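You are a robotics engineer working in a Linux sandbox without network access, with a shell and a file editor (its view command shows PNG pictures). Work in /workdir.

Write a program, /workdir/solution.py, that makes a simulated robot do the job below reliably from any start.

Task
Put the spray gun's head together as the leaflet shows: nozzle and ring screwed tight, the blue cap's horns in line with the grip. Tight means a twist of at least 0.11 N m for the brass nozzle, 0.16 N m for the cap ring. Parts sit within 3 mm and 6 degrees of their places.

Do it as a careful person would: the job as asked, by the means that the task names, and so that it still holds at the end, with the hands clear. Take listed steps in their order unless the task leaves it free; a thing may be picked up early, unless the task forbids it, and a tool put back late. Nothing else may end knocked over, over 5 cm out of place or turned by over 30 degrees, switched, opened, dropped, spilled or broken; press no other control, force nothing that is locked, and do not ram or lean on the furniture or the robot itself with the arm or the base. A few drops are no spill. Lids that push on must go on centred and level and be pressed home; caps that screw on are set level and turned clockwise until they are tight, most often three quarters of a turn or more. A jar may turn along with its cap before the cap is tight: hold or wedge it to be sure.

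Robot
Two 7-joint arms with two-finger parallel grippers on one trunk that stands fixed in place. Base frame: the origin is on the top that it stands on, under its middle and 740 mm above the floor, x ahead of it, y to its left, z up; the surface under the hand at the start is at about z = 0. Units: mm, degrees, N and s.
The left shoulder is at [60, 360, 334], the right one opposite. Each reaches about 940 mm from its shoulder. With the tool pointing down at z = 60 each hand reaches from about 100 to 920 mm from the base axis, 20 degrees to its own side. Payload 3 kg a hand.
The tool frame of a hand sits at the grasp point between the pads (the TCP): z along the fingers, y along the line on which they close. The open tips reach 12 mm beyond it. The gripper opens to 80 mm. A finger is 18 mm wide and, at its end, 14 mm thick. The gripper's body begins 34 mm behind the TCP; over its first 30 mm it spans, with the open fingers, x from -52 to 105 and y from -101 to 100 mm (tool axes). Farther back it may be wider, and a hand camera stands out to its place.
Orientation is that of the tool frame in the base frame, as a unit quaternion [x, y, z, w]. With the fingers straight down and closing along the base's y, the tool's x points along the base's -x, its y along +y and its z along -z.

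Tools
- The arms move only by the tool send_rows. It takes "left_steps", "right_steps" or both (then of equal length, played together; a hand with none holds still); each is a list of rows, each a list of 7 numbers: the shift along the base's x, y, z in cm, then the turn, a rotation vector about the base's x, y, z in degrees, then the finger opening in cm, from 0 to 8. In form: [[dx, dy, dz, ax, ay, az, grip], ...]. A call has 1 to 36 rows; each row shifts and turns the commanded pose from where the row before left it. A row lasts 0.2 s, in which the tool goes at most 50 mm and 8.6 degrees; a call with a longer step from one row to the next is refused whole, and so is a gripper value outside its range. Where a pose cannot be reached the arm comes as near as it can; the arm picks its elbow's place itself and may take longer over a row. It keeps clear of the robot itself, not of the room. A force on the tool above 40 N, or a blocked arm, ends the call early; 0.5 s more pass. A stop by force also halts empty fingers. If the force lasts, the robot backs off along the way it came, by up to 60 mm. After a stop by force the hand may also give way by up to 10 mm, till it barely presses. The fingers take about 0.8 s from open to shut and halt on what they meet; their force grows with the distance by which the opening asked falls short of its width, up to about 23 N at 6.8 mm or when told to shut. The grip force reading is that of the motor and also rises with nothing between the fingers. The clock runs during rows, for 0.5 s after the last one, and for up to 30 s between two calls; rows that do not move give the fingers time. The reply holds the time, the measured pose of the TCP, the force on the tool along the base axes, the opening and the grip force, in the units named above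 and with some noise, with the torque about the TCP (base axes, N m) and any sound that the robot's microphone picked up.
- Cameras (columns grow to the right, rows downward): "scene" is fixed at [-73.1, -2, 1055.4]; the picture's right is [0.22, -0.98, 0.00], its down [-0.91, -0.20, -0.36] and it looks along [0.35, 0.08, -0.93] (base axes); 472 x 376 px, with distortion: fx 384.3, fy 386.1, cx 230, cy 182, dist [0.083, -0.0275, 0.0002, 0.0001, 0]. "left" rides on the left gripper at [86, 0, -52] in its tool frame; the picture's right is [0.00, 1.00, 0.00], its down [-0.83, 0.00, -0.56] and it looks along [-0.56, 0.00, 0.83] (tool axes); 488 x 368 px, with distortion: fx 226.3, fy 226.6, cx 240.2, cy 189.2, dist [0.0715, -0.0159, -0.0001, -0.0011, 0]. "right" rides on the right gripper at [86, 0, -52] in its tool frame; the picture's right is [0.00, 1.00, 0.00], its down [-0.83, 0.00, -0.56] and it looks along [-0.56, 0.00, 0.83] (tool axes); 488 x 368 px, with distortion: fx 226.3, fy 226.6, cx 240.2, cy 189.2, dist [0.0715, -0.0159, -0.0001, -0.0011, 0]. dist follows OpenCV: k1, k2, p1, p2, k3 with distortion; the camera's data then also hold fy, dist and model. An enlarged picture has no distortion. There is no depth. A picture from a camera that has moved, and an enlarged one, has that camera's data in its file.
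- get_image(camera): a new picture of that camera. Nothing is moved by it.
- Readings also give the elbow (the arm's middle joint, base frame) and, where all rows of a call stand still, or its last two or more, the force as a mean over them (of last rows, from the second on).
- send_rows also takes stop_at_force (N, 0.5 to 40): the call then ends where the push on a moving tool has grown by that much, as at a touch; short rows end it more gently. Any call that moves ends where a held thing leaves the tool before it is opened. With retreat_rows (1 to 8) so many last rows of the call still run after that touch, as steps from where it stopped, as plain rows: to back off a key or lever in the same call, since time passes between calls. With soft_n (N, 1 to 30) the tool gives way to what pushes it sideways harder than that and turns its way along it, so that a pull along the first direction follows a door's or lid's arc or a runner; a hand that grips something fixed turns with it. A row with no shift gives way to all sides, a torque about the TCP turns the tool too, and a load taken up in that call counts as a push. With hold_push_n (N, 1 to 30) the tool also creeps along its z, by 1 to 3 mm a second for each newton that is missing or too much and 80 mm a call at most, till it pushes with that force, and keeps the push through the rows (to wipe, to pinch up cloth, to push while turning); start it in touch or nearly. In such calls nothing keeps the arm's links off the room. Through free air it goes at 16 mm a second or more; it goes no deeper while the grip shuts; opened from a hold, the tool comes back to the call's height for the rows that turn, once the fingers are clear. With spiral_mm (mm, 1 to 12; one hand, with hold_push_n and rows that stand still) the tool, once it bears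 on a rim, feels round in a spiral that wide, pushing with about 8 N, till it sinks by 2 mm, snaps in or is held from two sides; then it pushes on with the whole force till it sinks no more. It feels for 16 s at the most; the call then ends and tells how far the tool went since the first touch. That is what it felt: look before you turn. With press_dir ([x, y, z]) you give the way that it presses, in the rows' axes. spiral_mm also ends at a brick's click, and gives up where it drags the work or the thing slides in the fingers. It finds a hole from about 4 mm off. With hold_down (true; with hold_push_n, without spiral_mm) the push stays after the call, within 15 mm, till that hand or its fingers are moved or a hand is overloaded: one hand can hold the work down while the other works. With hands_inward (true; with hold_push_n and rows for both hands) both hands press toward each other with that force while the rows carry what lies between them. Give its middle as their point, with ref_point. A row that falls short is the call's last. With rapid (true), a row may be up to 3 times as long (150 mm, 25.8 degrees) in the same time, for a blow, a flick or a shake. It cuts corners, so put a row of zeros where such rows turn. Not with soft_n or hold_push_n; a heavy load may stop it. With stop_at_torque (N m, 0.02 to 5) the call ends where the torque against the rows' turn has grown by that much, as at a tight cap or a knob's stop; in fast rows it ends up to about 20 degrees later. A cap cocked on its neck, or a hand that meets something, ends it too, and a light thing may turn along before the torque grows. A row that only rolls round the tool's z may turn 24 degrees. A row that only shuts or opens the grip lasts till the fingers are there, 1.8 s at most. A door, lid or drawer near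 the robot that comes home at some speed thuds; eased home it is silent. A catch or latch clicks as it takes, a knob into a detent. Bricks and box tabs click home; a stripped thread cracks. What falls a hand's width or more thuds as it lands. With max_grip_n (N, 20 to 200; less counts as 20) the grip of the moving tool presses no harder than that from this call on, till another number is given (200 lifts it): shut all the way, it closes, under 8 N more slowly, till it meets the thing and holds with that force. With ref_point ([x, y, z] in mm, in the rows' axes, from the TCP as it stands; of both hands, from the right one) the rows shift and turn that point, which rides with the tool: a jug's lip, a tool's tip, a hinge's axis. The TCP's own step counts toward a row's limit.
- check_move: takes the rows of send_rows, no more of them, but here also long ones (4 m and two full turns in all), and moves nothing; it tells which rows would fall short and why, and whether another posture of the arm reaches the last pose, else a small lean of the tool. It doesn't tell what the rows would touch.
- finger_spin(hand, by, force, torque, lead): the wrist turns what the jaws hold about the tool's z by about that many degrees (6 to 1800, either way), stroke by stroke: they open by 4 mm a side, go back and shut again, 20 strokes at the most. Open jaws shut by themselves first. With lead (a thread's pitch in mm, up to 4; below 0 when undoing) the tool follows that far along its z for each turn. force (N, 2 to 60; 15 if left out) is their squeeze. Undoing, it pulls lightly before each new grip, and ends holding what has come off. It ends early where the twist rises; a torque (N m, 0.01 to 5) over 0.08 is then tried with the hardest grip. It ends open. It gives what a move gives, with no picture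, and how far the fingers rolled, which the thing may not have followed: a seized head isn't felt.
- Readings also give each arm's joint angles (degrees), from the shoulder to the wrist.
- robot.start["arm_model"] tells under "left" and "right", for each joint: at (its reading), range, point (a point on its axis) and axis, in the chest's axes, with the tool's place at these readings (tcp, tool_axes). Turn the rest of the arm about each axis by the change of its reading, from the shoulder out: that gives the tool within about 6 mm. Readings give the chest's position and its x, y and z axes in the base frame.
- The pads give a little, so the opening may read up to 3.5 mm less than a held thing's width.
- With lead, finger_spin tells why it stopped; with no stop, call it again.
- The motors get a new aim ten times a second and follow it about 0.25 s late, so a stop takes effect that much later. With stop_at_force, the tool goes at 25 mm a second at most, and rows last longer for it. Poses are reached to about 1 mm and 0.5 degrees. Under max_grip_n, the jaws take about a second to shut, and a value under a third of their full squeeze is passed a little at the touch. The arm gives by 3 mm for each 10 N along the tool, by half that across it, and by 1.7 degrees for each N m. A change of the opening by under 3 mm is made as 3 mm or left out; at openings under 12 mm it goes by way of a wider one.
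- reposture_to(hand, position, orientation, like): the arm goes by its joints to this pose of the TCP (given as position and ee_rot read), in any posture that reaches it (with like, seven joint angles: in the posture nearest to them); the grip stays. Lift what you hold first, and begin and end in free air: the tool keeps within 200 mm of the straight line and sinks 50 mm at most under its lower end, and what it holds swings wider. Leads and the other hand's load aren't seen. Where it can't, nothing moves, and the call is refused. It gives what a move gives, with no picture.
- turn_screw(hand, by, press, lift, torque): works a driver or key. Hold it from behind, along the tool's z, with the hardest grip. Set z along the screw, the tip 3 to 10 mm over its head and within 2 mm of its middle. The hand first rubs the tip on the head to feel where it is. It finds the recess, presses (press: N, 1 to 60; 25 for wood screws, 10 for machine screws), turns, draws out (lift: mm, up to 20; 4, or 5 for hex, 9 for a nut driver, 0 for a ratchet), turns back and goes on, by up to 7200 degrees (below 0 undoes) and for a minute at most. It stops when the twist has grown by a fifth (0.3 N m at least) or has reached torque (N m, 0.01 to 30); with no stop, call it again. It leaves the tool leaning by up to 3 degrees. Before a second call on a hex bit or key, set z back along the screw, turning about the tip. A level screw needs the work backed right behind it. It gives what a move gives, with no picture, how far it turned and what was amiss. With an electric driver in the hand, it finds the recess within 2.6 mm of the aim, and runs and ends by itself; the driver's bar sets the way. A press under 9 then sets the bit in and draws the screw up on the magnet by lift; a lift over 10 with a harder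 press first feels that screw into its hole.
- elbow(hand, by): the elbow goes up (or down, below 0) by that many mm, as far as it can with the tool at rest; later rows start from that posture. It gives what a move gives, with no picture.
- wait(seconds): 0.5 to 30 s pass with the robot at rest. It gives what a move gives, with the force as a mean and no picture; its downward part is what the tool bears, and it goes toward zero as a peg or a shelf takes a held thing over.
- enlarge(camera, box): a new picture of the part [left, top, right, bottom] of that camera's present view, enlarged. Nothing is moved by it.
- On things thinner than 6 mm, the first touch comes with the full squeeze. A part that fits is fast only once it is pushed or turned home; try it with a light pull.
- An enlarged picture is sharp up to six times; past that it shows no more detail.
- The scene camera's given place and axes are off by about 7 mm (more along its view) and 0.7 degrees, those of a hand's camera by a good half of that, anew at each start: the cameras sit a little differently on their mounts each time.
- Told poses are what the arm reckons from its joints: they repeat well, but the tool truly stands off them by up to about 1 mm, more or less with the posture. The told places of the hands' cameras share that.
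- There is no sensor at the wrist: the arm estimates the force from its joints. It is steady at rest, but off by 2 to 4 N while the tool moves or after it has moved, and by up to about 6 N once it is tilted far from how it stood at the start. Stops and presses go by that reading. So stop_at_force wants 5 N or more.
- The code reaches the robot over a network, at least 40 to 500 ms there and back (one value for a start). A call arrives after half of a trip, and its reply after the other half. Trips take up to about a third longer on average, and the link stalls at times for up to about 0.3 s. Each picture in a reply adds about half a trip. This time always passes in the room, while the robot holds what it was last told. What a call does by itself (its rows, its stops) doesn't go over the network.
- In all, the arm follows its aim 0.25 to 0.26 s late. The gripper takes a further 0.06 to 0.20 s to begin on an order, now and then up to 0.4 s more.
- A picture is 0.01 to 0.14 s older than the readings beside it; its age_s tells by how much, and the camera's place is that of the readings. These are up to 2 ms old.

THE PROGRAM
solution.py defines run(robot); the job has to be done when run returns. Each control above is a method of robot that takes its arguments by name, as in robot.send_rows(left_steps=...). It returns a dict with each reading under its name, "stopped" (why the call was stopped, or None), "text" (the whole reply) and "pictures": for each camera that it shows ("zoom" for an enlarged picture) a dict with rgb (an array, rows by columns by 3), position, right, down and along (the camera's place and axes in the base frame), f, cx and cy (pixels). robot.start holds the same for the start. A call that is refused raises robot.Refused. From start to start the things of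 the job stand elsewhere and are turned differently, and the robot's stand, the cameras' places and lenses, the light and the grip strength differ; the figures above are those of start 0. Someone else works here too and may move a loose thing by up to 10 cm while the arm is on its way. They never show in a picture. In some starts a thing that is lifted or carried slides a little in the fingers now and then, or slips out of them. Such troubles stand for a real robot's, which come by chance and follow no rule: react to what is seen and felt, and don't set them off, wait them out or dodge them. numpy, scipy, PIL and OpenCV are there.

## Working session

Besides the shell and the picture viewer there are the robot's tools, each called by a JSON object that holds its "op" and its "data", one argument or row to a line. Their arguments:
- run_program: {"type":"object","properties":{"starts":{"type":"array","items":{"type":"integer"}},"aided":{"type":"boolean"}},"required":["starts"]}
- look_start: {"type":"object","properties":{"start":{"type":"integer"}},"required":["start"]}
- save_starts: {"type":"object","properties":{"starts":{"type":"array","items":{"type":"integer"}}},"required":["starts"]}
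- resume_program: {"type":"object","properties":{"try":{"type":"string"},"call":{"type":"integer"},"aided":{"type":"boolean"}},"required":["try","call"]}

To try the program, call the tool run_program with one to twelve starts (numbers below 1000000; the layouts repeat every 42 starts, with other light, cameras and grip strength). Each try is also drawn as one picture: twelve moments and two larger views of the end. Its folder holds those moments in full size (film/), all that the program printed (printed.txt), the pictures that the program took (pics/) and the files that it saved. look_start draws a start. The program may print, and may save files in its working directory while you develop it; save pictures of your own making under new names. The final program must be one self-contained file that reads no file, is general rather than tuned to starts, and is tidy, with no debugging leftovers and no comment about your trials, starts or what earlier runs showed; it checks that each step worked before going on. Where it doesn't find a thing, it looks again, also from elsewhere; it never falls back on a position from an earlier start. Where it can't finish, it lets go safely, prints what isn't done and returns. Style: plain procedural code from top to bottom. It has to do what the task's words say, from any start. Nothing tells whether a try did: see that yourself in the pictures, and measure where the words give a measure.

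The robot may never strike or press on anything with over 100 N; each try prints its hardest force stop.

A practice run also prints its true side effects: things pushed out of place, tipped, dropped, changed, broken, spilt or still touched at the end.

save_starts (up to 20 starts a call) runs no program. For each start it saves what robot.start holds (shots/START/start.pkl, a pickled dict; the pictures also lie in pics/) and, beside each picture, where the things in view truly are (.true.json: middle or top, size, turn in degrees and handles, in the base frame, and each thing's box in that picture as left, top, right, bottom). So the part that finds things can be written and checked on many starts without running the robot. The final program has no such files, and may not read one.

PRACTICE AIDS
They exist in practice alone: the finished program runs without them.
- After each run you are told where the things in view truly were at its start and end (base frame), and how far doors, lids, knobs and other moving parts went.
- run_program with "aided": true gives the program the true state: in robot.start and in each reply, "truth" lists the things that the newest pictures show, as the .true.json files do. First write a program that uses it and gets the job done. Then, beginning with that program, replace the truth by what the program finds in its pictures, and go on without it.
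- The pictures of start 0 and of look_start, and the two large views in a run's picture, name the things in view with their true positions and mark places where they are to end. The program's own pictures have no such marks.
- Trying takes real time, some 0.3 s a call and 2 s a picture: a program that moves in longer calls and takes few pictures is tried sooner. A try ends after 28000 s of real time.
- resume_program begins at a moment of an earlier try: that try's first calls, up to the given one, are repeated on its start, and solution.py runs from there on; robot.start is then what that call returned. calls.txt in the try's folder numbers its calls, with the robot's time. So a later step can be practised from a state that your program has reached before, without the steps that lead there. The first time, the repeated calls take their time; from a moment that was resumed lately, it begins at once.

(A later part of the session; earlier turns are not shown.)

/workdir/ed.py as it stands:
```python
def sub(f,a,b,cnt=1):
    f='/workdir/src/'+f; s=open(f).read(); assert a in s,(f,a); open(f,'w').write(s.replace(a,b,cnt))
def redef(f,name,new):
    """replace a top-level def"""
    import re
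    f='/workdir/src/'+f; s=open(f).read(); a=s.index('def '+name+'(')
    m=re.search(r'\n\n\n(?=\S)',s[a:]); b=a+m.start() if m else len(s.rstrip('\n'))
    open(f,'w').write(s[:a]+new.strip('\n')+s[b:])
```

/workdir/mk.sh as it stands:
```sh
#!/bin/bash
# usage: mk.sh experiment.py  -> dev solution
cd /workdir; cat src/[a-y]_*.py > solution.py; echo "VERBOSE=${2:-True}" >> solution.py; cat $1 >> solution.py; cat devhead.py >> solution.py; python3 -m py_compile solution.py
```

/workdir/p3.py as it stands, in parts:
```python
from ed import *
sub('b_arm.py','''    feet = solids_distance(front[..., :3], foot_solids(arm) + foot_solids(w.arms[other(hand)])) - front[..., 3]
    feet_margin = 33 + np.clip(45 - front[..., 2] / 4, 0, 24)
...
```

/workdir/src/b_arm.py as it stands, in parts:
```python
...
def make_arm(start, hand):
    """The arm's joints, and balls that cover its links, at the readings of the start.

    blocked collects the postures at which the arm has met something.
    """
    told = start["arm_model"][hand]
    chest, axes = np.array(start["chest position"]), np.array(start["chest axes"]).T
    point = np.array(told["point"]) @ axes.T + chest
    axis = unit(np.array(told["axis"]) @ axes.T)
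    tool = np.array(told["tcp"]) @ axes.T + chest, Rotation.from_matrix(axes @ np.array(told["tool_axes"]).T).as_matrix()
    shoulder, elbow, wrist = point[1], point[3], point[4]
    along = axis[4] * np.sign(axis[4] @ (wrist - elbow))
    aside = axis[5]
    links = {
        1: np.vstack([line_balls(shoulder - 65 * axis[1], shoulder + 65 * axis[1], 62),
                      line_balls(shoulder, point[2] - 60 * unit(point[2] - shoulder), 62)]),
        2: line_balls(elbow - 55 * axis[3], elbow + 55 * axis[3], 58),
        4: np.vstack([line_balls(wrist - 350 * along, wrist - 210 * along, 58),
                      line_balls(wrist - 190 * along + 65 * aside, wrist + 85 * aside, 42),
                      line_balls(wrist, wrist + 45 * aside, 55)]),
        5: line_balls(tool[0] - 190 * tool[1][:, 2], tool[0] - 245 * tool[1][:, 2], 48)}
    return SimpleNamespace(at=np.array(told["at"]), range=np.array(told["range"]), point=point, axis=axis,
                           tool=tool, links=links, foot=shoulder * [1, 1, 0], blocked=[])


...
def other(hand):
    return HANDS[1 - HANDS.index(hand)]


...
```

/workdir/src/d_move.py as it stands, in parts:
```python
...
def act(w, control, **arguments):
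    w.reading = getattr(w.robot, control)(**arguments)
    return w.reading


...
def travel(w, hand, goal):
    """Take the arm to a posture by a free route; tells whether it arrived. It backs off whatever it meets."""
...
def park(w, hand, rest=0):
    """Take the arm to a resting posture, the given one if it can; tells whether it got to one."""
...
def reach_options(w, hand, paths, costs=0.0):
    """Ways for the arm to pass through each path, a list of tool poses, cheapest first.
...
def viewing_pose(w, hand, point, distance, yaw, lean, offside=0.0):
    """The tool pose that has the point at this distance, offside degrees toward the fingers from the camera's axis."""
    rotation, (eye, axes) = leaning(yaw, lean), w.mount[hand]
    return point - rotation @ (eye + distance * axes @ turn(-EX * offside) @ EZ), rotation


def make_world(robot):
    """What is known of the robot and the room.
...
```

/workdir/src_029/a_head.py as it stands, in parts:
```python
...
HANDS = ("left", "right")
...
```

View /workdir/v.png

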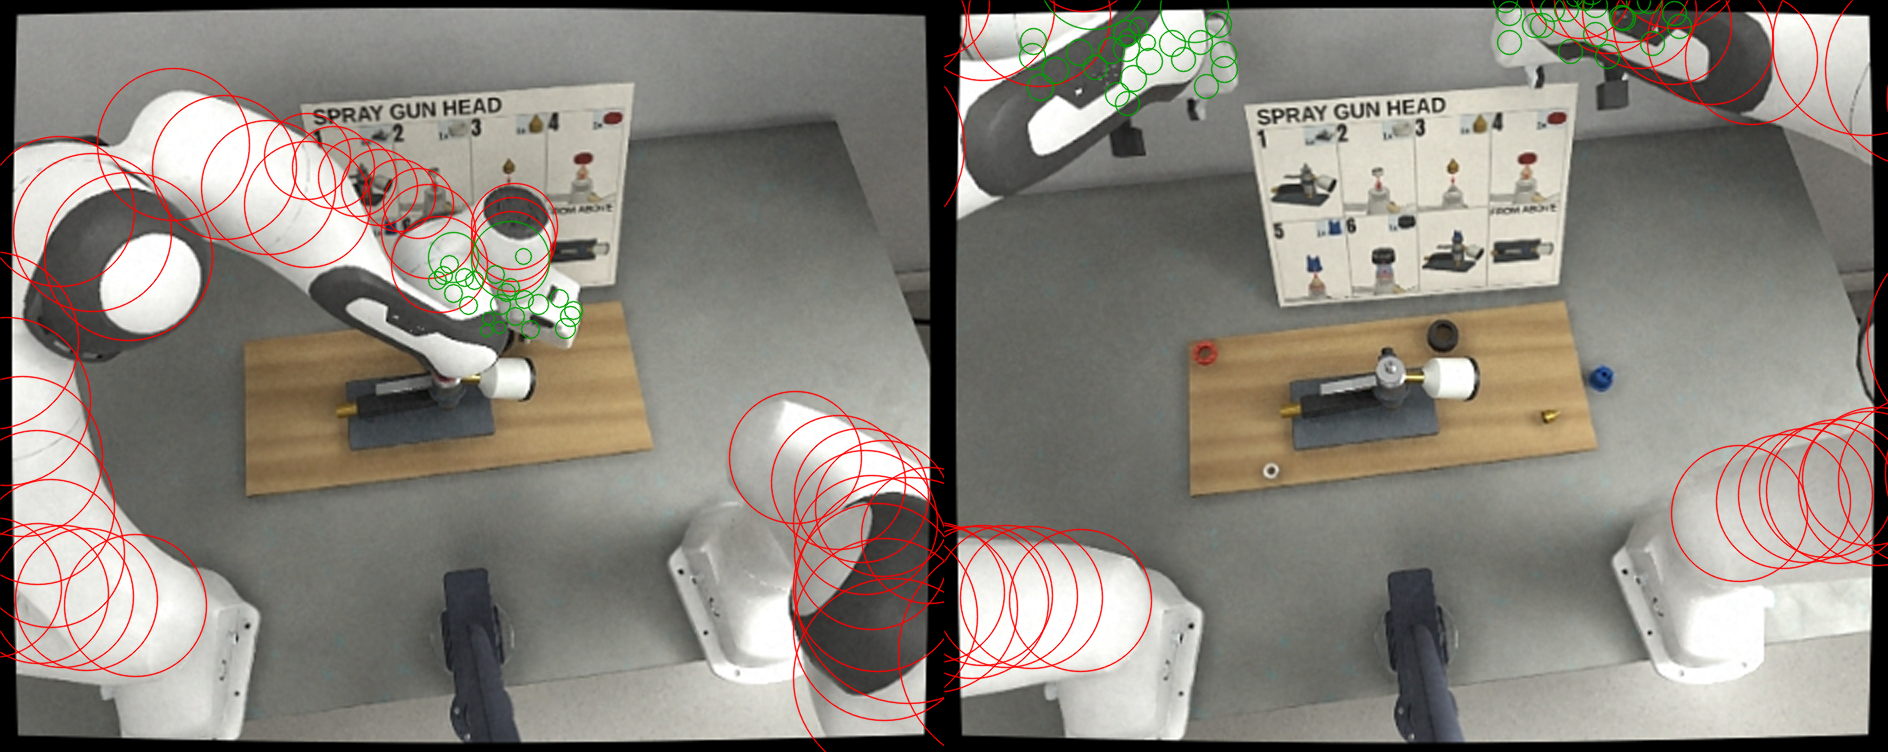

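```bash
cd /workdir && python3 - <<'EOF'
from ed import *
sub('b_arm.py',"    aside = axis[5]\n","    aside = -np.sign(shoulder[1]) * axis[5]\n")
EOF
cat > e14.py <<'EOF'
def job(robot):
    w=make_world(robot); robot.w=w
    for h in HANDS:
        s=1 if h=='left' else -1
        o=other(h)
        park(w,h,0)
        eye=viewing_pose(w,o,np.array([300,s*200.,400]),620,s*100,55)
        opts=reach_options(w,o,[[eye]]); print(len(opts)); travel(w,o,opts[0].joints) if opts else None
        for q in ([10,0,0,110,0,70,0],[30,10,-30,100,90,60,-60],[-10,10,40,110,-90,60,30],[20,-20,0,140,0,60,-130]):
            print(travel(w,h,np.array(q,float))); act(w,'wait',seconds=.5)
            robot.get_image(camera='scene'); robot.get_image(camera=o)
        park(w,o,0)
EOF
./mk.sh e14.py True
```

```text
(no output)
```

{"op": "run_program", "data": {
  "starts": [9],
  "aided": true
}}

```text
start 9: the program ran to its end; ended at 73 s after 52 calls; force stops 2, the hardest at 40 N; side effects: none; picture: runs/033_start9/film.png
truly, at the start (base frame, mm): nozzle seal middle [235.0, 168.0, 14.0], turned -86.0 degrees; air baffle middle [420.0, 254.0, 14.0], turned -97.0 degrees; air cap middle [316.0, -308.0, 18.0], turned -142.0 degrees; brass nozzle middle [268.0, -224.0, 18.0], turned 14.0 degrees; cap ring middle [404.0, -90.0, 20.0], turned -151.0 degrees; spray gun leaflet middle [576.0, -69.0, 133.0], turned -92.0 degrees; spray gun middle [310.0, 13.0, 93.0], turned -90.0 degrees
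truly, at the end (base frame, mm): nozzle seal middle [235.0, 168.0, 14.0], turned -86.0 degrees; air baffle middle [420.0, 254.0, 14.0], turned -97.0 degrees; air cap middle [316.0, -308.0, 18.0], turned -142.0 degrees; brass nozzle middle [268.0, -224.0, 18.0], turned 14.0 degrees; cap ring middle [404.0, -90.0, 20.0], turned -151.0 degrees; spray gun leaflet middle [576.0, -69.0, 133.0], turned -92.0 degrees; spray gun middle [310.0, 13.0, 93.0], turned -90.0 degrees; spray gun work board middle [330.0, 0.0, 5.0], turned -90.0 degrees
far: 1, the hardest at 40 N']
  [35] 48.7 repost r  p[667.9, -196.6, 429.6] F[-0.5, -0.2, 0.2] T[-0.04, -0.28, -0.18] w80.0/0.1 q[16, 5, -11, 105, 45, 65, -30] dq2  ['stops so far: 1, the hardest at 40 N']
  [36] 50.3 repost r  p[705.5, -190.2, 468.9] F[-1.0, 1.0, 1.1] T[-0.09, -0.31, -0.37] w80.0/0.0 q[24, 7, -21, 103, 66, 63, -44] dq24 stopped (right hand): the force on the tool passed its limit at 40 N (the readings are from after the stop); the commanded pose is now the measured one ['stops so far: 2, the hardest at 40 N', 'stopped (right hand): the force on the tool passed its limit at 40 N (the readings are from after the stop); the commanded pose is now the measured one']
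  [37] 51.8 repost r  p[668.0, -197.8, 430.3] F[-0.6, -0.8, 2.1] T[0.05, -0.32, -0.13] w80.0/0.3 q[17, 5, -12, 105, 45, 65, -30] dq0  ['stops so far: 2, the hardest at 40 N']
False
  [38] 53.0 wait r {'seconds': 0.5} p[668.0, -196.9, 429.8] F[-0.3, 0.1, 2.3] T[-0.06, -0.31, -0.14] w80.0/0.1 q[17, 5, -12, 105, 45, 65, -30]  ['stops so far: 2, the hardest at 40 N']
  [41] 55.7 repost r  p[512.2, 32.5, 566.9] F[0.4, -0.4, 0.7] T[0.1, -0.28, -0.12] w80.0/0.1 q[14, -10, 19, 106, 36, 59, -28] dq1  ['stops so far: 2, the hardest at 40 N']
  [42] 58.1 repost r  p[613.0, -94.7, 440.5] F[-0.2, 1.5, -0.3] T[-0.09, -0.03, -0.01] w80.0/0.2 q[8, 0, 23, 108, -27, 59, 1] dq6  ['stops so far: 2, the hardest at 40 N']
  [43] 60.5 repost r  p[708.5, -161.3, 431.4] F[-3.4, 0.0, -0.4] T[0.24, -0.22, 0.12] w80.0/0.1 q[-8, 10, 37, 110, -90, 59, 30] dq3  ['stops so far: 2, the hardest at 40 N']
True
  [44] 61.7 wait r {'seconds': 0.5} p[708.5, -161.4, 431.4] F[-2.5, 0.9, -0.2] T[0.24, -0.16, 0.03] w80.0/0.0 q[-8, 10, 37, 110, -90, 60, 30]  ['stops so far: 2, the hardest at 40 N']
  [47] 65.2 repost r  p[587.1, -219.8, 364.9] F[-0.1, 0.3, 0.6] T[0.17, 0.04, 0.08] w80.0/0.1 q[4, -5, 21, 125, -45, 60, -50] dq3  ['stops so far: 2, the hardest at 40 N']
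  [48] 68.0 repost r  p[465.6, -212.1, 331.3] F[1.9, -0.6, 0.4] T[0.21, 0.13, -0.04] w80.0/0.1 q[20, -20, 0, 140, 0, 60, -130] dq0  ['stops so far: 2, the hardest at 40 N']
True
  [49] 69.2 wait r {'seconds': 0.5} p[465.7, -212.2, 331.3] F[2.0, -0.6, 0.2] T[0.21, 0.12, -0.04] w80.0/0.0 q[20, -20, 0, 140, 0, 60, -130]  ['stops so far: 2, the hardest at 40 N']
  [52] 72.7 repost l  p[299.6, 561.3, 457.8] F[-1.5, -0.3, 2.6] T[-0.03, -0.36, -0.04] w80.0/0.1 q[-41, -45, 0, 140, 0, 85, -40] dq1  ['stops so far: 2, the hardest at 40 N']
calls 52 pics 18 real 66 cpu 1
```

```bash
cd /workdir && ls && cat mk.sh e0.py && wc -l src/*.py && ls runs | tail -20
```

```text
__pycache__
am.py
base0.py
devhead.py
dv.py
e.py
e0.py
e1.py
e10.py
e11.py
e12.py
e13.py
e14.py
e2.py
e3.py
e4.py
e5.py
e6.py
e7.py
e8.py
e9.py
ed.py
ex0.py
lg.sh
lib.py
mc.py
mc1.txt
mk.sh
mont.py
mount0.pkl
p1.py
p2.py
p3.py
p4.py
pads.pkl
pics
probe.png
probeS.pkl
res.pkl
runs
shots
sm.py
snap.py
solution.py
src
src_029
src_old1
start0
t1.py
t10.py
t11.py
t12.py
t13.py
t14.py
t15.py
t16.py
t17.py
t18.py
t19.py
t2.py
t20.py
t3.py
t4.py
t5.py
t6.py
t7.py
t8.py
t9.py
tab.py
tr.py
v.png
v1.py
v10.py
v11.py
v12.py
v13.py
v14.py
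v15.py
v16.py
v17.py
v18.py
v19.py
v2.py
v20.py
v21.py
v22.py
v3.py
v4.py
v5.py
v6.py
v7.py
v8.py
v9.py
#!/bin/bash
# usage: mk.sh experiment.py  -> dev solution
cd /workdir; cat src/[a-y]_*.py > solution.py; echo "VERBOSE=${2:-True}" >> solution.py; cat $1 >> solution.py; cat devhead.py >> solution.py; python3 -m py_compile solution.py

    83 src/a_head.py
   324 src/b_arm.py
   288 src/c_fit.py
   277 src/d_move.py
   427 src/e_look.py
   234 src/f_plan.py
   420 src/g_job.py
  2053 total
029_start35
029_start4
029_start41
029_start6
029_start7
030_start11
030_start12
030_start13
030_start14
030_start15
030_start16
030_start17
030_start21
030_start4
030_start5
030_start8
030_start9
031_start21
032_start9
033_start9
```

```bash
cd /workdir && cat src/a_head.py src/b_arm.py
```

```text
"""Assemble the spray gun's head: seal, nozzle, baffle, air cap, cap ring.

Lengths are in mm, angles in degrees. A pose is a pair (position, rotation matrix)
in the base frame. A part's own frame has its origin in the middle of its lower
face and z along its axis.
"""
import itertools
from types import SimpleNamespace

import cv2
import numpy as np
from scipy.sparse.csgraph import dijkstra
from scipy.spatial import ConvexHull
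from scipy.spatial.transform import Rotation

HANDS = ("left", "right")
ORDER = ("seal", "nozzle", "baffle", "cap", "ring")
# How high a part's lower face is over the head's face: once it is set on, and once it is home.
SET_ON = {"seal": 0.0, "nozzle": 12.0, "baffle": 0.0, "cap": 9.0, "ring": -1.0}
HOME = {"seal": 0.0, "nozzle": 9.0, "baffle": 0.0, "cap": 9.0, "ring": -5.4}
# The height of a part's lower face at which it meets its tightest place on the way down.
ENTRY = {"seal": 16.0, "nozzle": 16.0, "baffle": 20.0, "cap": 20.0, "ring": 15.0}
# How far each may sit off its place on the head, sideways and in height.
PLAY = {"head": (0.01, 0.01, 0.01), "seal": (0.15, 0.15, 0.2), "nozzle": (0.1, 0.1, 0.3), "baffle": (0.4, 0.4, 0.2),
        "cap": (0.5, 0.5, 0.2), "ring": (0.2, 0.2, 0.4)}
# The tilts of a part's axis at which it lies still on a level surface.
RESTING_TILTS = {"seal": (0, 90), "nozzle": (0, 90, 120), "baffle": (0, 90), "cap": (0, 96), "ring": (0, 90, 180)}
REVERSIBLE = ("seal", "baffle")
EX, EY, EZ = np.eye(3)
DOWN = np.diag([-1.0, 1.0, -1.0])


class Trouble(Exception):
    """The job cannot go on; the text says why."""


class Setback(Exception):
    """A step did not work out and is to be begun again; the text says which."""


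# ---------------------------------------------------------------- geometry

def unit(v):
    v = np.asarray(v, float)
    return v / np.maximum(np.linalg.norm(v, axis=-1, keepdims=True), 1e-9)


def turn(rotvec):
    return Rotation.from_rotvec(rotvec, degrees=True).as_matrix()


def rotvec(matrix):
    return Rotation.from_matrix(matrix).as_rotvec(degrees=True)


def angle(a, b):
    return np.degrees(np.arccos(np.clip(np.sum(unit(a) * unit(b), -1), -1, 1)))


def swing(a, b):
    """The shortest rotation that takes direction a to direction b."""
    normal = np.cross(a, b)
    if np.linalg.norm(normal) < 1e-6:
        normal = np.cross(a, [0.6, 0.48, 0.64])
    return turn(unit(normal) * angle(a, b))


def compose(a, b):
    return a[0] + a[1] @ b[0], a[1] @ b[1]


def inverse(a):
    return -a[1].T @ a[0], a[1].T


def shifted(pose, shift):
    return pose[0] + shift, pose[1]


def leaning(yaw, lean):
    """Fingers down, turned by yaw; a positive lean lowers the camera's side."""
    return turn(EZ * yaw) @ DOWN @ turn(-EY * lean)


# ---------------------------------------------------------------- arm and room model

def box_balls(low, high, radius):
    """Balls (x, y, z, radius) that line the inside of a box."""
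    low, high = np.minimum(low, high) + radius, np.maximum(low, high) - radius
    counts = np.ceil((high - low) / (1.8 * radius)).astype(int) + 1
    return np.array([[*(low + (high - low) * np.array(i) / np.maximum(counts - 1, 1)), radius]
                     for i in itertools.product(*map(range, counts))
                     if any(k in (0, n - 1) for k, n in zip(i, counts))])


def line_balls(a, b, radius):
    count = int(np.linalg.norm(np.subtract(b, a)) / radius) + 2
    return np.c_[np.linspace(a, b, count), np.full(count, radius)]


HAND_BALLS = np.vstack([
    box_balls((-32, -102, -100), (32, 102, -35), 13), box_balls((-53, -17, -85), (-30, 17, -41), 9),
    [[94, 0, -64, 23], [0, 75, -125, 32], [0, -75, -125, 32]], line_balls((35, 0, -95), (80, 0, -72), 12),
    line_balls((0, 0, -130), (0, 0, -170), 47)])
# The room round the hand that the robot keeps free of its own feet.
GUARD_BALLS = np.array([(x, side * y, z, radius) for side in (1, -1) for x, y, z, radius in (
    (0, 81, -51, 47), (0, 25, -65, 50), (-11, 83, -111, 40), (100, 7, -63, 33), (0, 0, -140, 65), (-55, 16, -44, 21))], float)
PAD_BALLS = box_balls((-9, 0, -5), (9, 14, 12), 3.5)
SHANK_BALLS = np.vstack([box_balls((-10.5, 12, -37), (10.5, 28, -18), 7), box_balls((-9.5, 8, -20), (9.5, 21, -4), 6)])


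def finger_balls(width):
    one = np.vstack([PAD_BALLS, SHANK_BALLS]) + [0, width / 2, 0, 0]
    return np.vstack([one, one * [1, -1, 1, 1]])


def place_balls(balls, position, rotation):
    """Balls carried by one pose or by a stack of poses."""
    centres = balls[:, :3] @ np.swapaxes(rotation, -1, -2) + np.asarray(position)[..., None, :]
    return np.concatenate([centres, np.broadcast_to(balls[:, 3:], centres.shape[:-1] + (1,))], -1)


def make_arm(start, hand):
    """The arm's joints, and balls that cover its links, at the readings of the start.

    blocked collects the postures at which the arm has met something.
    """
    told = start["arm_model"][hand]
    chest, axes = np.array(start["chest position"]), np.array(start["chest axes"]).T
    point = np.array(told["point"]) @ axes.T + chest
    axis = unit(np.array(told["axis"]) @ axes.T)
    tool = np.array(told["tcp"]) @ axes.T + chest, Rotation.from_matrix(axes @ np.array(told["tool_axes"]).T).as_matrix()
    shoulder, elbow, wrist = point[1], point[3], point[4]
    along = axis[4] * np.sign(axis[4] @ (wrist - elbow))
    aside = -np.sign(shoulder[1]) * axis[5]
    links = {
        1: np.vstack([line_balls(shoulder - 65 * axis[1], shoulder + 65 * axis[1], 62),
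                      line_balls(shoulder, point[2] - 60 * unit(point[2] - shoulder), 62)]),
        2: line_balls(elbow - 55 * axis[3], elbow + 55 * axis[3], 58),
        4: np.vstack([line_balls(wrist - 350 * along, wrist - 210 * along, 58),
                      line_balls(wrist - 190 * along + 65 * aside, wrist + 85 * aside, 42),
                      line_balls(wrist, wrist + 45 * aside, 55)]),
        5: line_balls(tool[0] - 190 * tool[1][:, 2], tool[0] - 245 * tool[1][:, 2], 48)}
    return SimpleNamespace(at=np.array(told["at"]), range=np.array(told["range"]), point=point, axis=axis,
                           tool=tool, links=links, foot=shoulder * [1, 1, 0], blocked=[])


def joint_motions(arm, joints):
    """How each link is displaced at these joint angles (a stack of them)."""
    position, rotation = np.zeros((len(joints), 3)), np.tile(np.eye(3), (len(joints), 1, 1))
    motions = []
    for j in range(7):
        step = turn((joints[:, j, None] - arm.at[j]) * arm.axis[j])
        position = position + np.einsum("nij,nj->ni", rotation, arm.point[j] - step @ arm.point[j])
        rotation = rotation @ step
        motions.append((position, rotation))
    return motions


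def tool_poses(arm, motions):
    position, rotation = motions[6]
    return position + rotation @ arm.tool[0], rotation @ arm.tool[1]


def solve_joints(arm, positions, rotations, joints, rounds=40, centring=0.25):
    """Damped least squares from the given joints; also tells which poses were reached."""
    joints = np.array(joints, float)
    low, high = arm.range.T + [[3], [-3]]
    for k in range(rounds + 1):
        motions = joint_motions(arm, joints)
        position, rotation = tool_poses(arm, motions)
        error = np.c_[(positions - position) / 300, np.radians(rotvec(rotations @ rotation.transpose(0, 2, 1)))]
        if k == rounds:
            return joints, np.linalg.norm(error, axis=1) < 0.005
        axes = np.stack([m[1] @ a for m, a in zip(motions, arm.axis)], 1)
        points = np.stack([m[0] + m[1] @ p for m, p in zip(motions, arm.point)], 1)
        jacobian_t = np.concatenate([np.cross(axes, position[:, None] - points) / 300, axes], 2)
        jacobian = jacobian_t.transpose(0, 2, 1)
        away = np.clip(1 - (joints - low) / 35, 0, 1) ** 2 - np.clip(1 - (high - joints) / 35, 0, 1) ** 2
        bias = away * (centring if k < rounds - 6 else 0.0)
        wanted = error - np.einsum("nij,nj->ni", jacobian, bias)
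        step = bias + (jacobian_t @ np.linalg.solve(jacobian @ jacobian_t + 0.002 * np.eye(6), wanted[..., None]))[..., 0]
        step *= np.minimum(1, 0.5 / np.maximum(np.abs(step).max(1, keepdims=True), 1e-9))
        joints = np.clip(joints + np.degrees(step), low, high)


def link_balls(arm, motions):
    return np.concatenate([place_balls(balls, *motions[j]) for j, balls in arm.links.items()], 1)


def box_distance(points, low, high):
    over = np.maximum(np.subtract(low, points), points - high)
    return np.linalg.norm(np.maximum(over, 0), axis=-1) + np.minimum(over.max(-1), 0)


def rod_distance(points, a, b, radius):
    """Distance to a flat-ended cylinder from a to b."""
    length = np.linalg.norm(np.subtract(b, a))
    axis = np.subtract(b, a) / length
    offset = points - a
    along = offset @ axis
    radial = np.sqrt(np.maximum(np.sum(offset ** 2, -1) - along ** 2, 0)) - radius
    axial = np.abs(along - length / 2) - length / 2
    return np.hypot(np.maximum(radial, 0), np.maximum(axial, 0)) + np.minimum(np.maximum(radial, axial), 0)


def solids_distance(points, solids):
    """Distance to the nearest of some boxes (low, high) and cylinders (a, b, radius)."""
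    return np.min([(box_distance if len(s) == 2 else rod_distance)(points, *s) for s in solids], 0)


def local(points, pose):
    return (points - pose[0]) @ pose[1]


# The gun's frame: origin in the middle of the head's face, y toward the grip.
HEAD_HEIGHT = 149.0
GUN_SOLIDS = [((0, 0, -130), (0, 0, 0), 19), ((0, 0, -70), (0, 0, -48), 27), ((-9, 15, -62), (9, 107, -26)),
              ((0, 0, -82), (0, 162, -118), 19), ((0, -15, -28), (0, -46, -38), 9), ((0, -44, -37), (0, -62, -42), 22),
              ((0, -60, -41), (0, -114, -58), 30), ((15, -14, -130), (58, 14, -44))]
PLATE = (-50, -60, -HEAD_HEIGHT), (50, 140, -130)
MAST_SOLIDS = [((0, 0, 0), (0, 0, 50), 51), ((-75, -28, 45), (68, 28, 100)), ((-12, 0, 60), (-95, 0, 1000), 20)]
BOARD_SIZE = np.array([230.0, 560.0, 9.0])
# The leaflet's frame: origin in the middle of its lower edge, z up its face, x into it.
LEAFLET_SIZE = np.array([420.0, 297.0])
LEAFLET_LEAN = 27.0
WALL_BEYOND_BOARD = 415.0
OFF_THE_TABLE = [((-1500, -1500, -5), (-375, 1500, 0)), ((WALL_BEYOND_BOARD, -1500, 0), (1500, 1500, 10))]
# The studio lamp that hangs over the table's right end: its near lower corner in the board's frame, and its box.
LAMP_CORNER = np.array([-25.0, -850, 400]), turn(EZ * -36) @ turn(EY * -10)
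LAMP_BOX = (0, -850, 0), (380, 0, 900)


def foot_solids(arm):
    return [(arm.foot, arm.foot + 300 * EZ, 60), (arm.foot, arm.foot + 40 * EZ, 70),
            (arm.foot + [-155, -98, 0], arm.foot + [30, 98, 18]), (arm.foot + [-155, -70, 0], arm.foot + [10, 70, 95])]


def beside_board(w, points):
    """How far the points lie outside the board's outline; below zero within it."""
    return (np.abs(local(points, w.board)[..., :2]) - BOARD_SIZE[:2] / 2).max(-1)


def ground_level(w, points, margin):
    """The height of the table, the board or the stand's plate under the points, each taken wider by the margin."""
    on_plate = box_distance(local(points, w.gun)[..., :2], PLATE[0][:2], PLATE[1][:2]) < margin
    return np.where(on_plate, HEAD_HEIGHT + PLATE[1][2], np.where(beside_board(w, points) < margin, BOARD_SIZE[2], 0))


def ground_gap(w, balls):
    """Least distance of the balls from the table, the work board and the stand's plate."""
    points = balls[..., :3]
    gap = points[..., 2]
    if w.gun is not None:
        gap = np.min([gap, box_distance(local(points, w.board), -BOARD_SIZE / 2, BOARD_SIZE / 2),
                      box_distance(local(points, w.gun), *PLATE)], 0)
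    return (gap - balls[..., 3]).min(-1)


def gun_gap(w, balls):
    if w.gun is None:
        return (balls[..., 2] - balls[..., 3]).min(-1) - 200
    stack = ((0, 0, 0), (0, 0, w.stack_top), w.stack_radius)
    return (solids_distance(local(balls[..., :3], w.gun), GUN_SOLIDS + [stack]) - balls[..., 3]).min(-1)


def room_gap(w, balls):
    """Least distance of the balls from the mast, the lamp, the leaflet and the wall behind it."""
    points = balls[..., :3]
    gaps = [solids_distance(points, MAST_SOLIDS), points[..., 0] + 330]
    if w.gun is None:
        gaps += [box_distance(points, (100, -2000, 380), (900, -660, 2000)), 650 - points[..., 0]]
    else:
        gaps += [box_distance(local(points - w.board[0], LAMP_CORNER), *LAMP_BOX) - 20,
                 w.board[0][0] + WALL_BEYOND_BOARD - points[..., 0]]
    if w.leaflet is None:
        gaps.append(box_distance(points, (380, -900, 0), (900, 900, 275)))
    else:
        half, height = LEAFLET_SIZE[0] / 2 + 10, LEAFLET_SIZE[1] + 8
        gaps.append(box_distance(local(points, w.leaflet), (-3, -half, -150), (200, half, height)))
    return (np.min(gaps, 0) - balls[..., 3]).min(-1)


def balls_gap(a, b):
    apart = np.sum(a[..., :3] ** 2, -1)[..., None] + np.sum(b[..., :3] ** 2, -1)[..., None, :] \
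        - 2 * a[..., :3] @ np.swapaxes(b[..., :3], -1, -2)
    return (np.sqrt(np.maximum(apart, 0)) - a[..., 3:] - b[..., None, :, 3]).min((-1, -2))


def joints_of(w, hand):
    return np.array(w.reading[hand + "_joint angles"])


def other(hand):
    return HANDS[1 - HANDS.index(hand)]


def own_slack(w, hand, joints, extra=None):
    """By how much postures clear the room, and by how much the robot's feet and shoulder, beyond the margins kept.

    The balls in extra (fingers, a held part) ride on the tool and are to travel freely.
    """
    arm = w.arms[hand]
    motions = joint_motions(arm, joints)
    tool = tool_poses(arm, motions)
    links, body = link_balls(arm, motions), place_balls(HAND_BALLS, *tool)
    room = [ground_gap(w, links) - 20, gun_gap(w, links) - 15, room_gap(w, links) - 12, room_gap(w, body) - 8]
    room += [np.abs(joints - blocked)[:, :4].max(1) - 15 for blocked in arm.blocked]
    if extra is not None:
        body = np.concatenate([body, place_balls(extra, *tool)], 1)
        room += [ground_gap(w, body) - 45, gun_gap(w, body) - 14, room_gap(w, body) - 14]
    front = np.concatenate([links[:, -len(arm.links[5]) - 3:], body], 1)
    guard, own = place_balls(GUARD_BALLS, *tool), [balls_gap(front, links[:, :len(arm.links[1])]) - 28]
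    for each in w.arms.values():
        own += [(solids_distance(front[..., :3], foot_solids(each)) - front[..., 3]).min(-1) - 33,
                (rod_distance(guard[..., :3], each.foot, each.foot + 140 * EZ, 80) - guard[..., 3]).min(-1) - 9]
    return np.min(room, 0), np.min(own, 0)


def partner_slack(w, hand, joints, partner_joints):
    """By how much postures clear the other arm, beyond the margins that the robot keeps."""
    balls = [np.concatenate([link_balls(arm, motions), place_balls(HAND_BALLS[::3], *tool_poses(arm, motions))], 1)
             for arm, stack in ((w.arms[hand], joints), (w.arms[other(hand)], partner_joints[None]))
             for motions in [joint_motions(arm, stack)]]
    balls[1][0, :len(w.arms[hand].links[1]), 3] += 15
    return balls_gap(balls[0], balls[1][0]) - 45


def posture_slack(w, hand, joints, extra, ease):
    """The least slack of each posture; the margins toward the robot itself are eased by this much."""
    room, own = own_slack(w, hand, joints, extra)
    return np.minimum(room, np.minimum(own, partner_slack(w, hand, joints, joints_of(w, other(hand)))) + ease)


def limit_margin(arm, joints):
    return np.minimum(joints - arm.range[:, 0], arm.range[:, 1] - joints)


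REST_POSTURES = np.array([[-40.0, -45, 0, 140, 0, 85, -40], [-100, -20, 0, 135, 0, 65, -40], [-5, -40, 0, 125, 0, 95, -40]])


def postures(w, hand, poses):
    """Several tries at joint angles for each pose: joints, the pose's index, a cost."""
    arm = w.arms[hand]
    inward = -np.sign(arm.foot[1])
    seeds, owners = [], []
    for index, (position, rotation) in enumerate(poses):
        wrist = position - 207 * rotation[:, 2] - arm.foot
        heading = inward * np.degrees(np.arctan2(wrist[1], wrist[0]))
        for swivel, roll in itertools.product((-55, 0, 55), (-130, 30)):
            seeds.append([heading - swivel, 10 if np.hypot(*wrist[:2]) > 450 else -20, swivel, 125, 0, 60, roll])
            owners.append(index)
    owners = np.array(owners)
    positions, rotations = np.array([p[0] for p in poses]), np.array([p[1] for p in poses])
    joints, reached = solve_joints(arm, positions[owners], rotations[owners], seeds)
    reached &= joints[:, 3] > 48
    joints, owners = joints[reached], owners[reached]
    tight = np.clip(1 - limit_margin(arm, joints) / 30, 0, 1) ** 2
    straight = np.clip(1 - joints[:, 5] / 25, 0, 2) + np.clip((72 - joints[:, 3]) / 20, 0, 2) ** 2
    return joints, owners, 10 * tight.sum(1) + 8 * straight + np.abs(joints[:, [2, 4]]).sum(1) / 60


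def way_is_free(w, hand, a, b, extra, ease):
    count = int(np.abs(b - a).max() / 2.5) + 2
    slack = posture_slack(w, hand, np.linspace(a, b, count), extra, ease)
    # An end that lies inside the margins may be left, as long as the way only gets freer from there.
    way = np.abs(b - a).max() * np.linspace(0, 1, count)
    needed = np.minimum(0, np.minimum(slack[0] - 2 + 0.3 * way, slack[-1] - 2 + 0.3 * way[::-1]))
    return bool(np.all(slack >= needed))


def joint_route(w, hand, goal, extra, ease):
    """Postures that lead from the present one to the goal, straight between them; None if there are none."""
    arm, start = w.arms[hand], joints_of(w, hand)
    if way_is_free(w, hand, start, goal, extra, ease):
        return [goal]
    nodes, line = [start, goal], np.linspace(start, goal, 5)
    position, rotation = tool_poses(arm, joint_motions(arm, line))
    for height in (0.0, 180.0, 260.0, 340.0, 420.0):
        raised = np.c_[position[:, :2], np.maximum(position[:, 2] + 50, height)]
        joints, reached = solve_joints(arm, raised, rotation, line, 15)
        nodes += list(joints[reached])
    for folded in ([-55, 0, 148, 0, 85], [-20, 0, 115, 0, 85]):
        nodes += [np.r_[end[0] + 0.7 * end[2], folded, end[6]] for end in (start, goal)]
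    spread = np.random.default_rng(0).normal(size=(80, 7)) * [25, 15, 20, 15, 20, 20, 20]
    scattered = np.vstack([np.linspace(nodes[-2], nodes[-1], 40), np.linspace(start, goal, 40)]) + spread
    nodes = np.vstack([nodes, np.clip(scattered, *(arm.range.T + [[8], [-8]]))])
    nodes = nodes[np.r_[True, True, posture_slack(w, hand, nodes[2:], extra, ease) > 0]]
    high = np.maximum(tool_poses(arm, joint_motions(arm, nodes))[0][:, 2] - 250, 0) * (0.15 if hand in w.held else 0)
    length = np.linalg.norm((nodes[:, None] - nodes) * [1, 1, 1, 1, 0.5, 0.5, 0.2], axis=2) + 15 + high + high[:, None]
    checked = set()
    for _ in range(200):
        total, before = dijkstra(np.where(np.isfinite(length), length, 0), indices=1, return_predecessors=True)
        if not np.isfinite(total[0]):
            break
        route = [0]
        while route[-1] != 1:
            route.append(before[route[-1]])
        for leg in zip(route, route[1:]):
            if leg not in checked and not way_is_free(w, hand, nodes[leg[0]], nodes[leg[1]], extra, ease):
                length[leg] = length[leg[::-1]] = np.inf
                break
            checked.add(leg)
        else:
            return list(nodes[route[1:]])
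    return None
```

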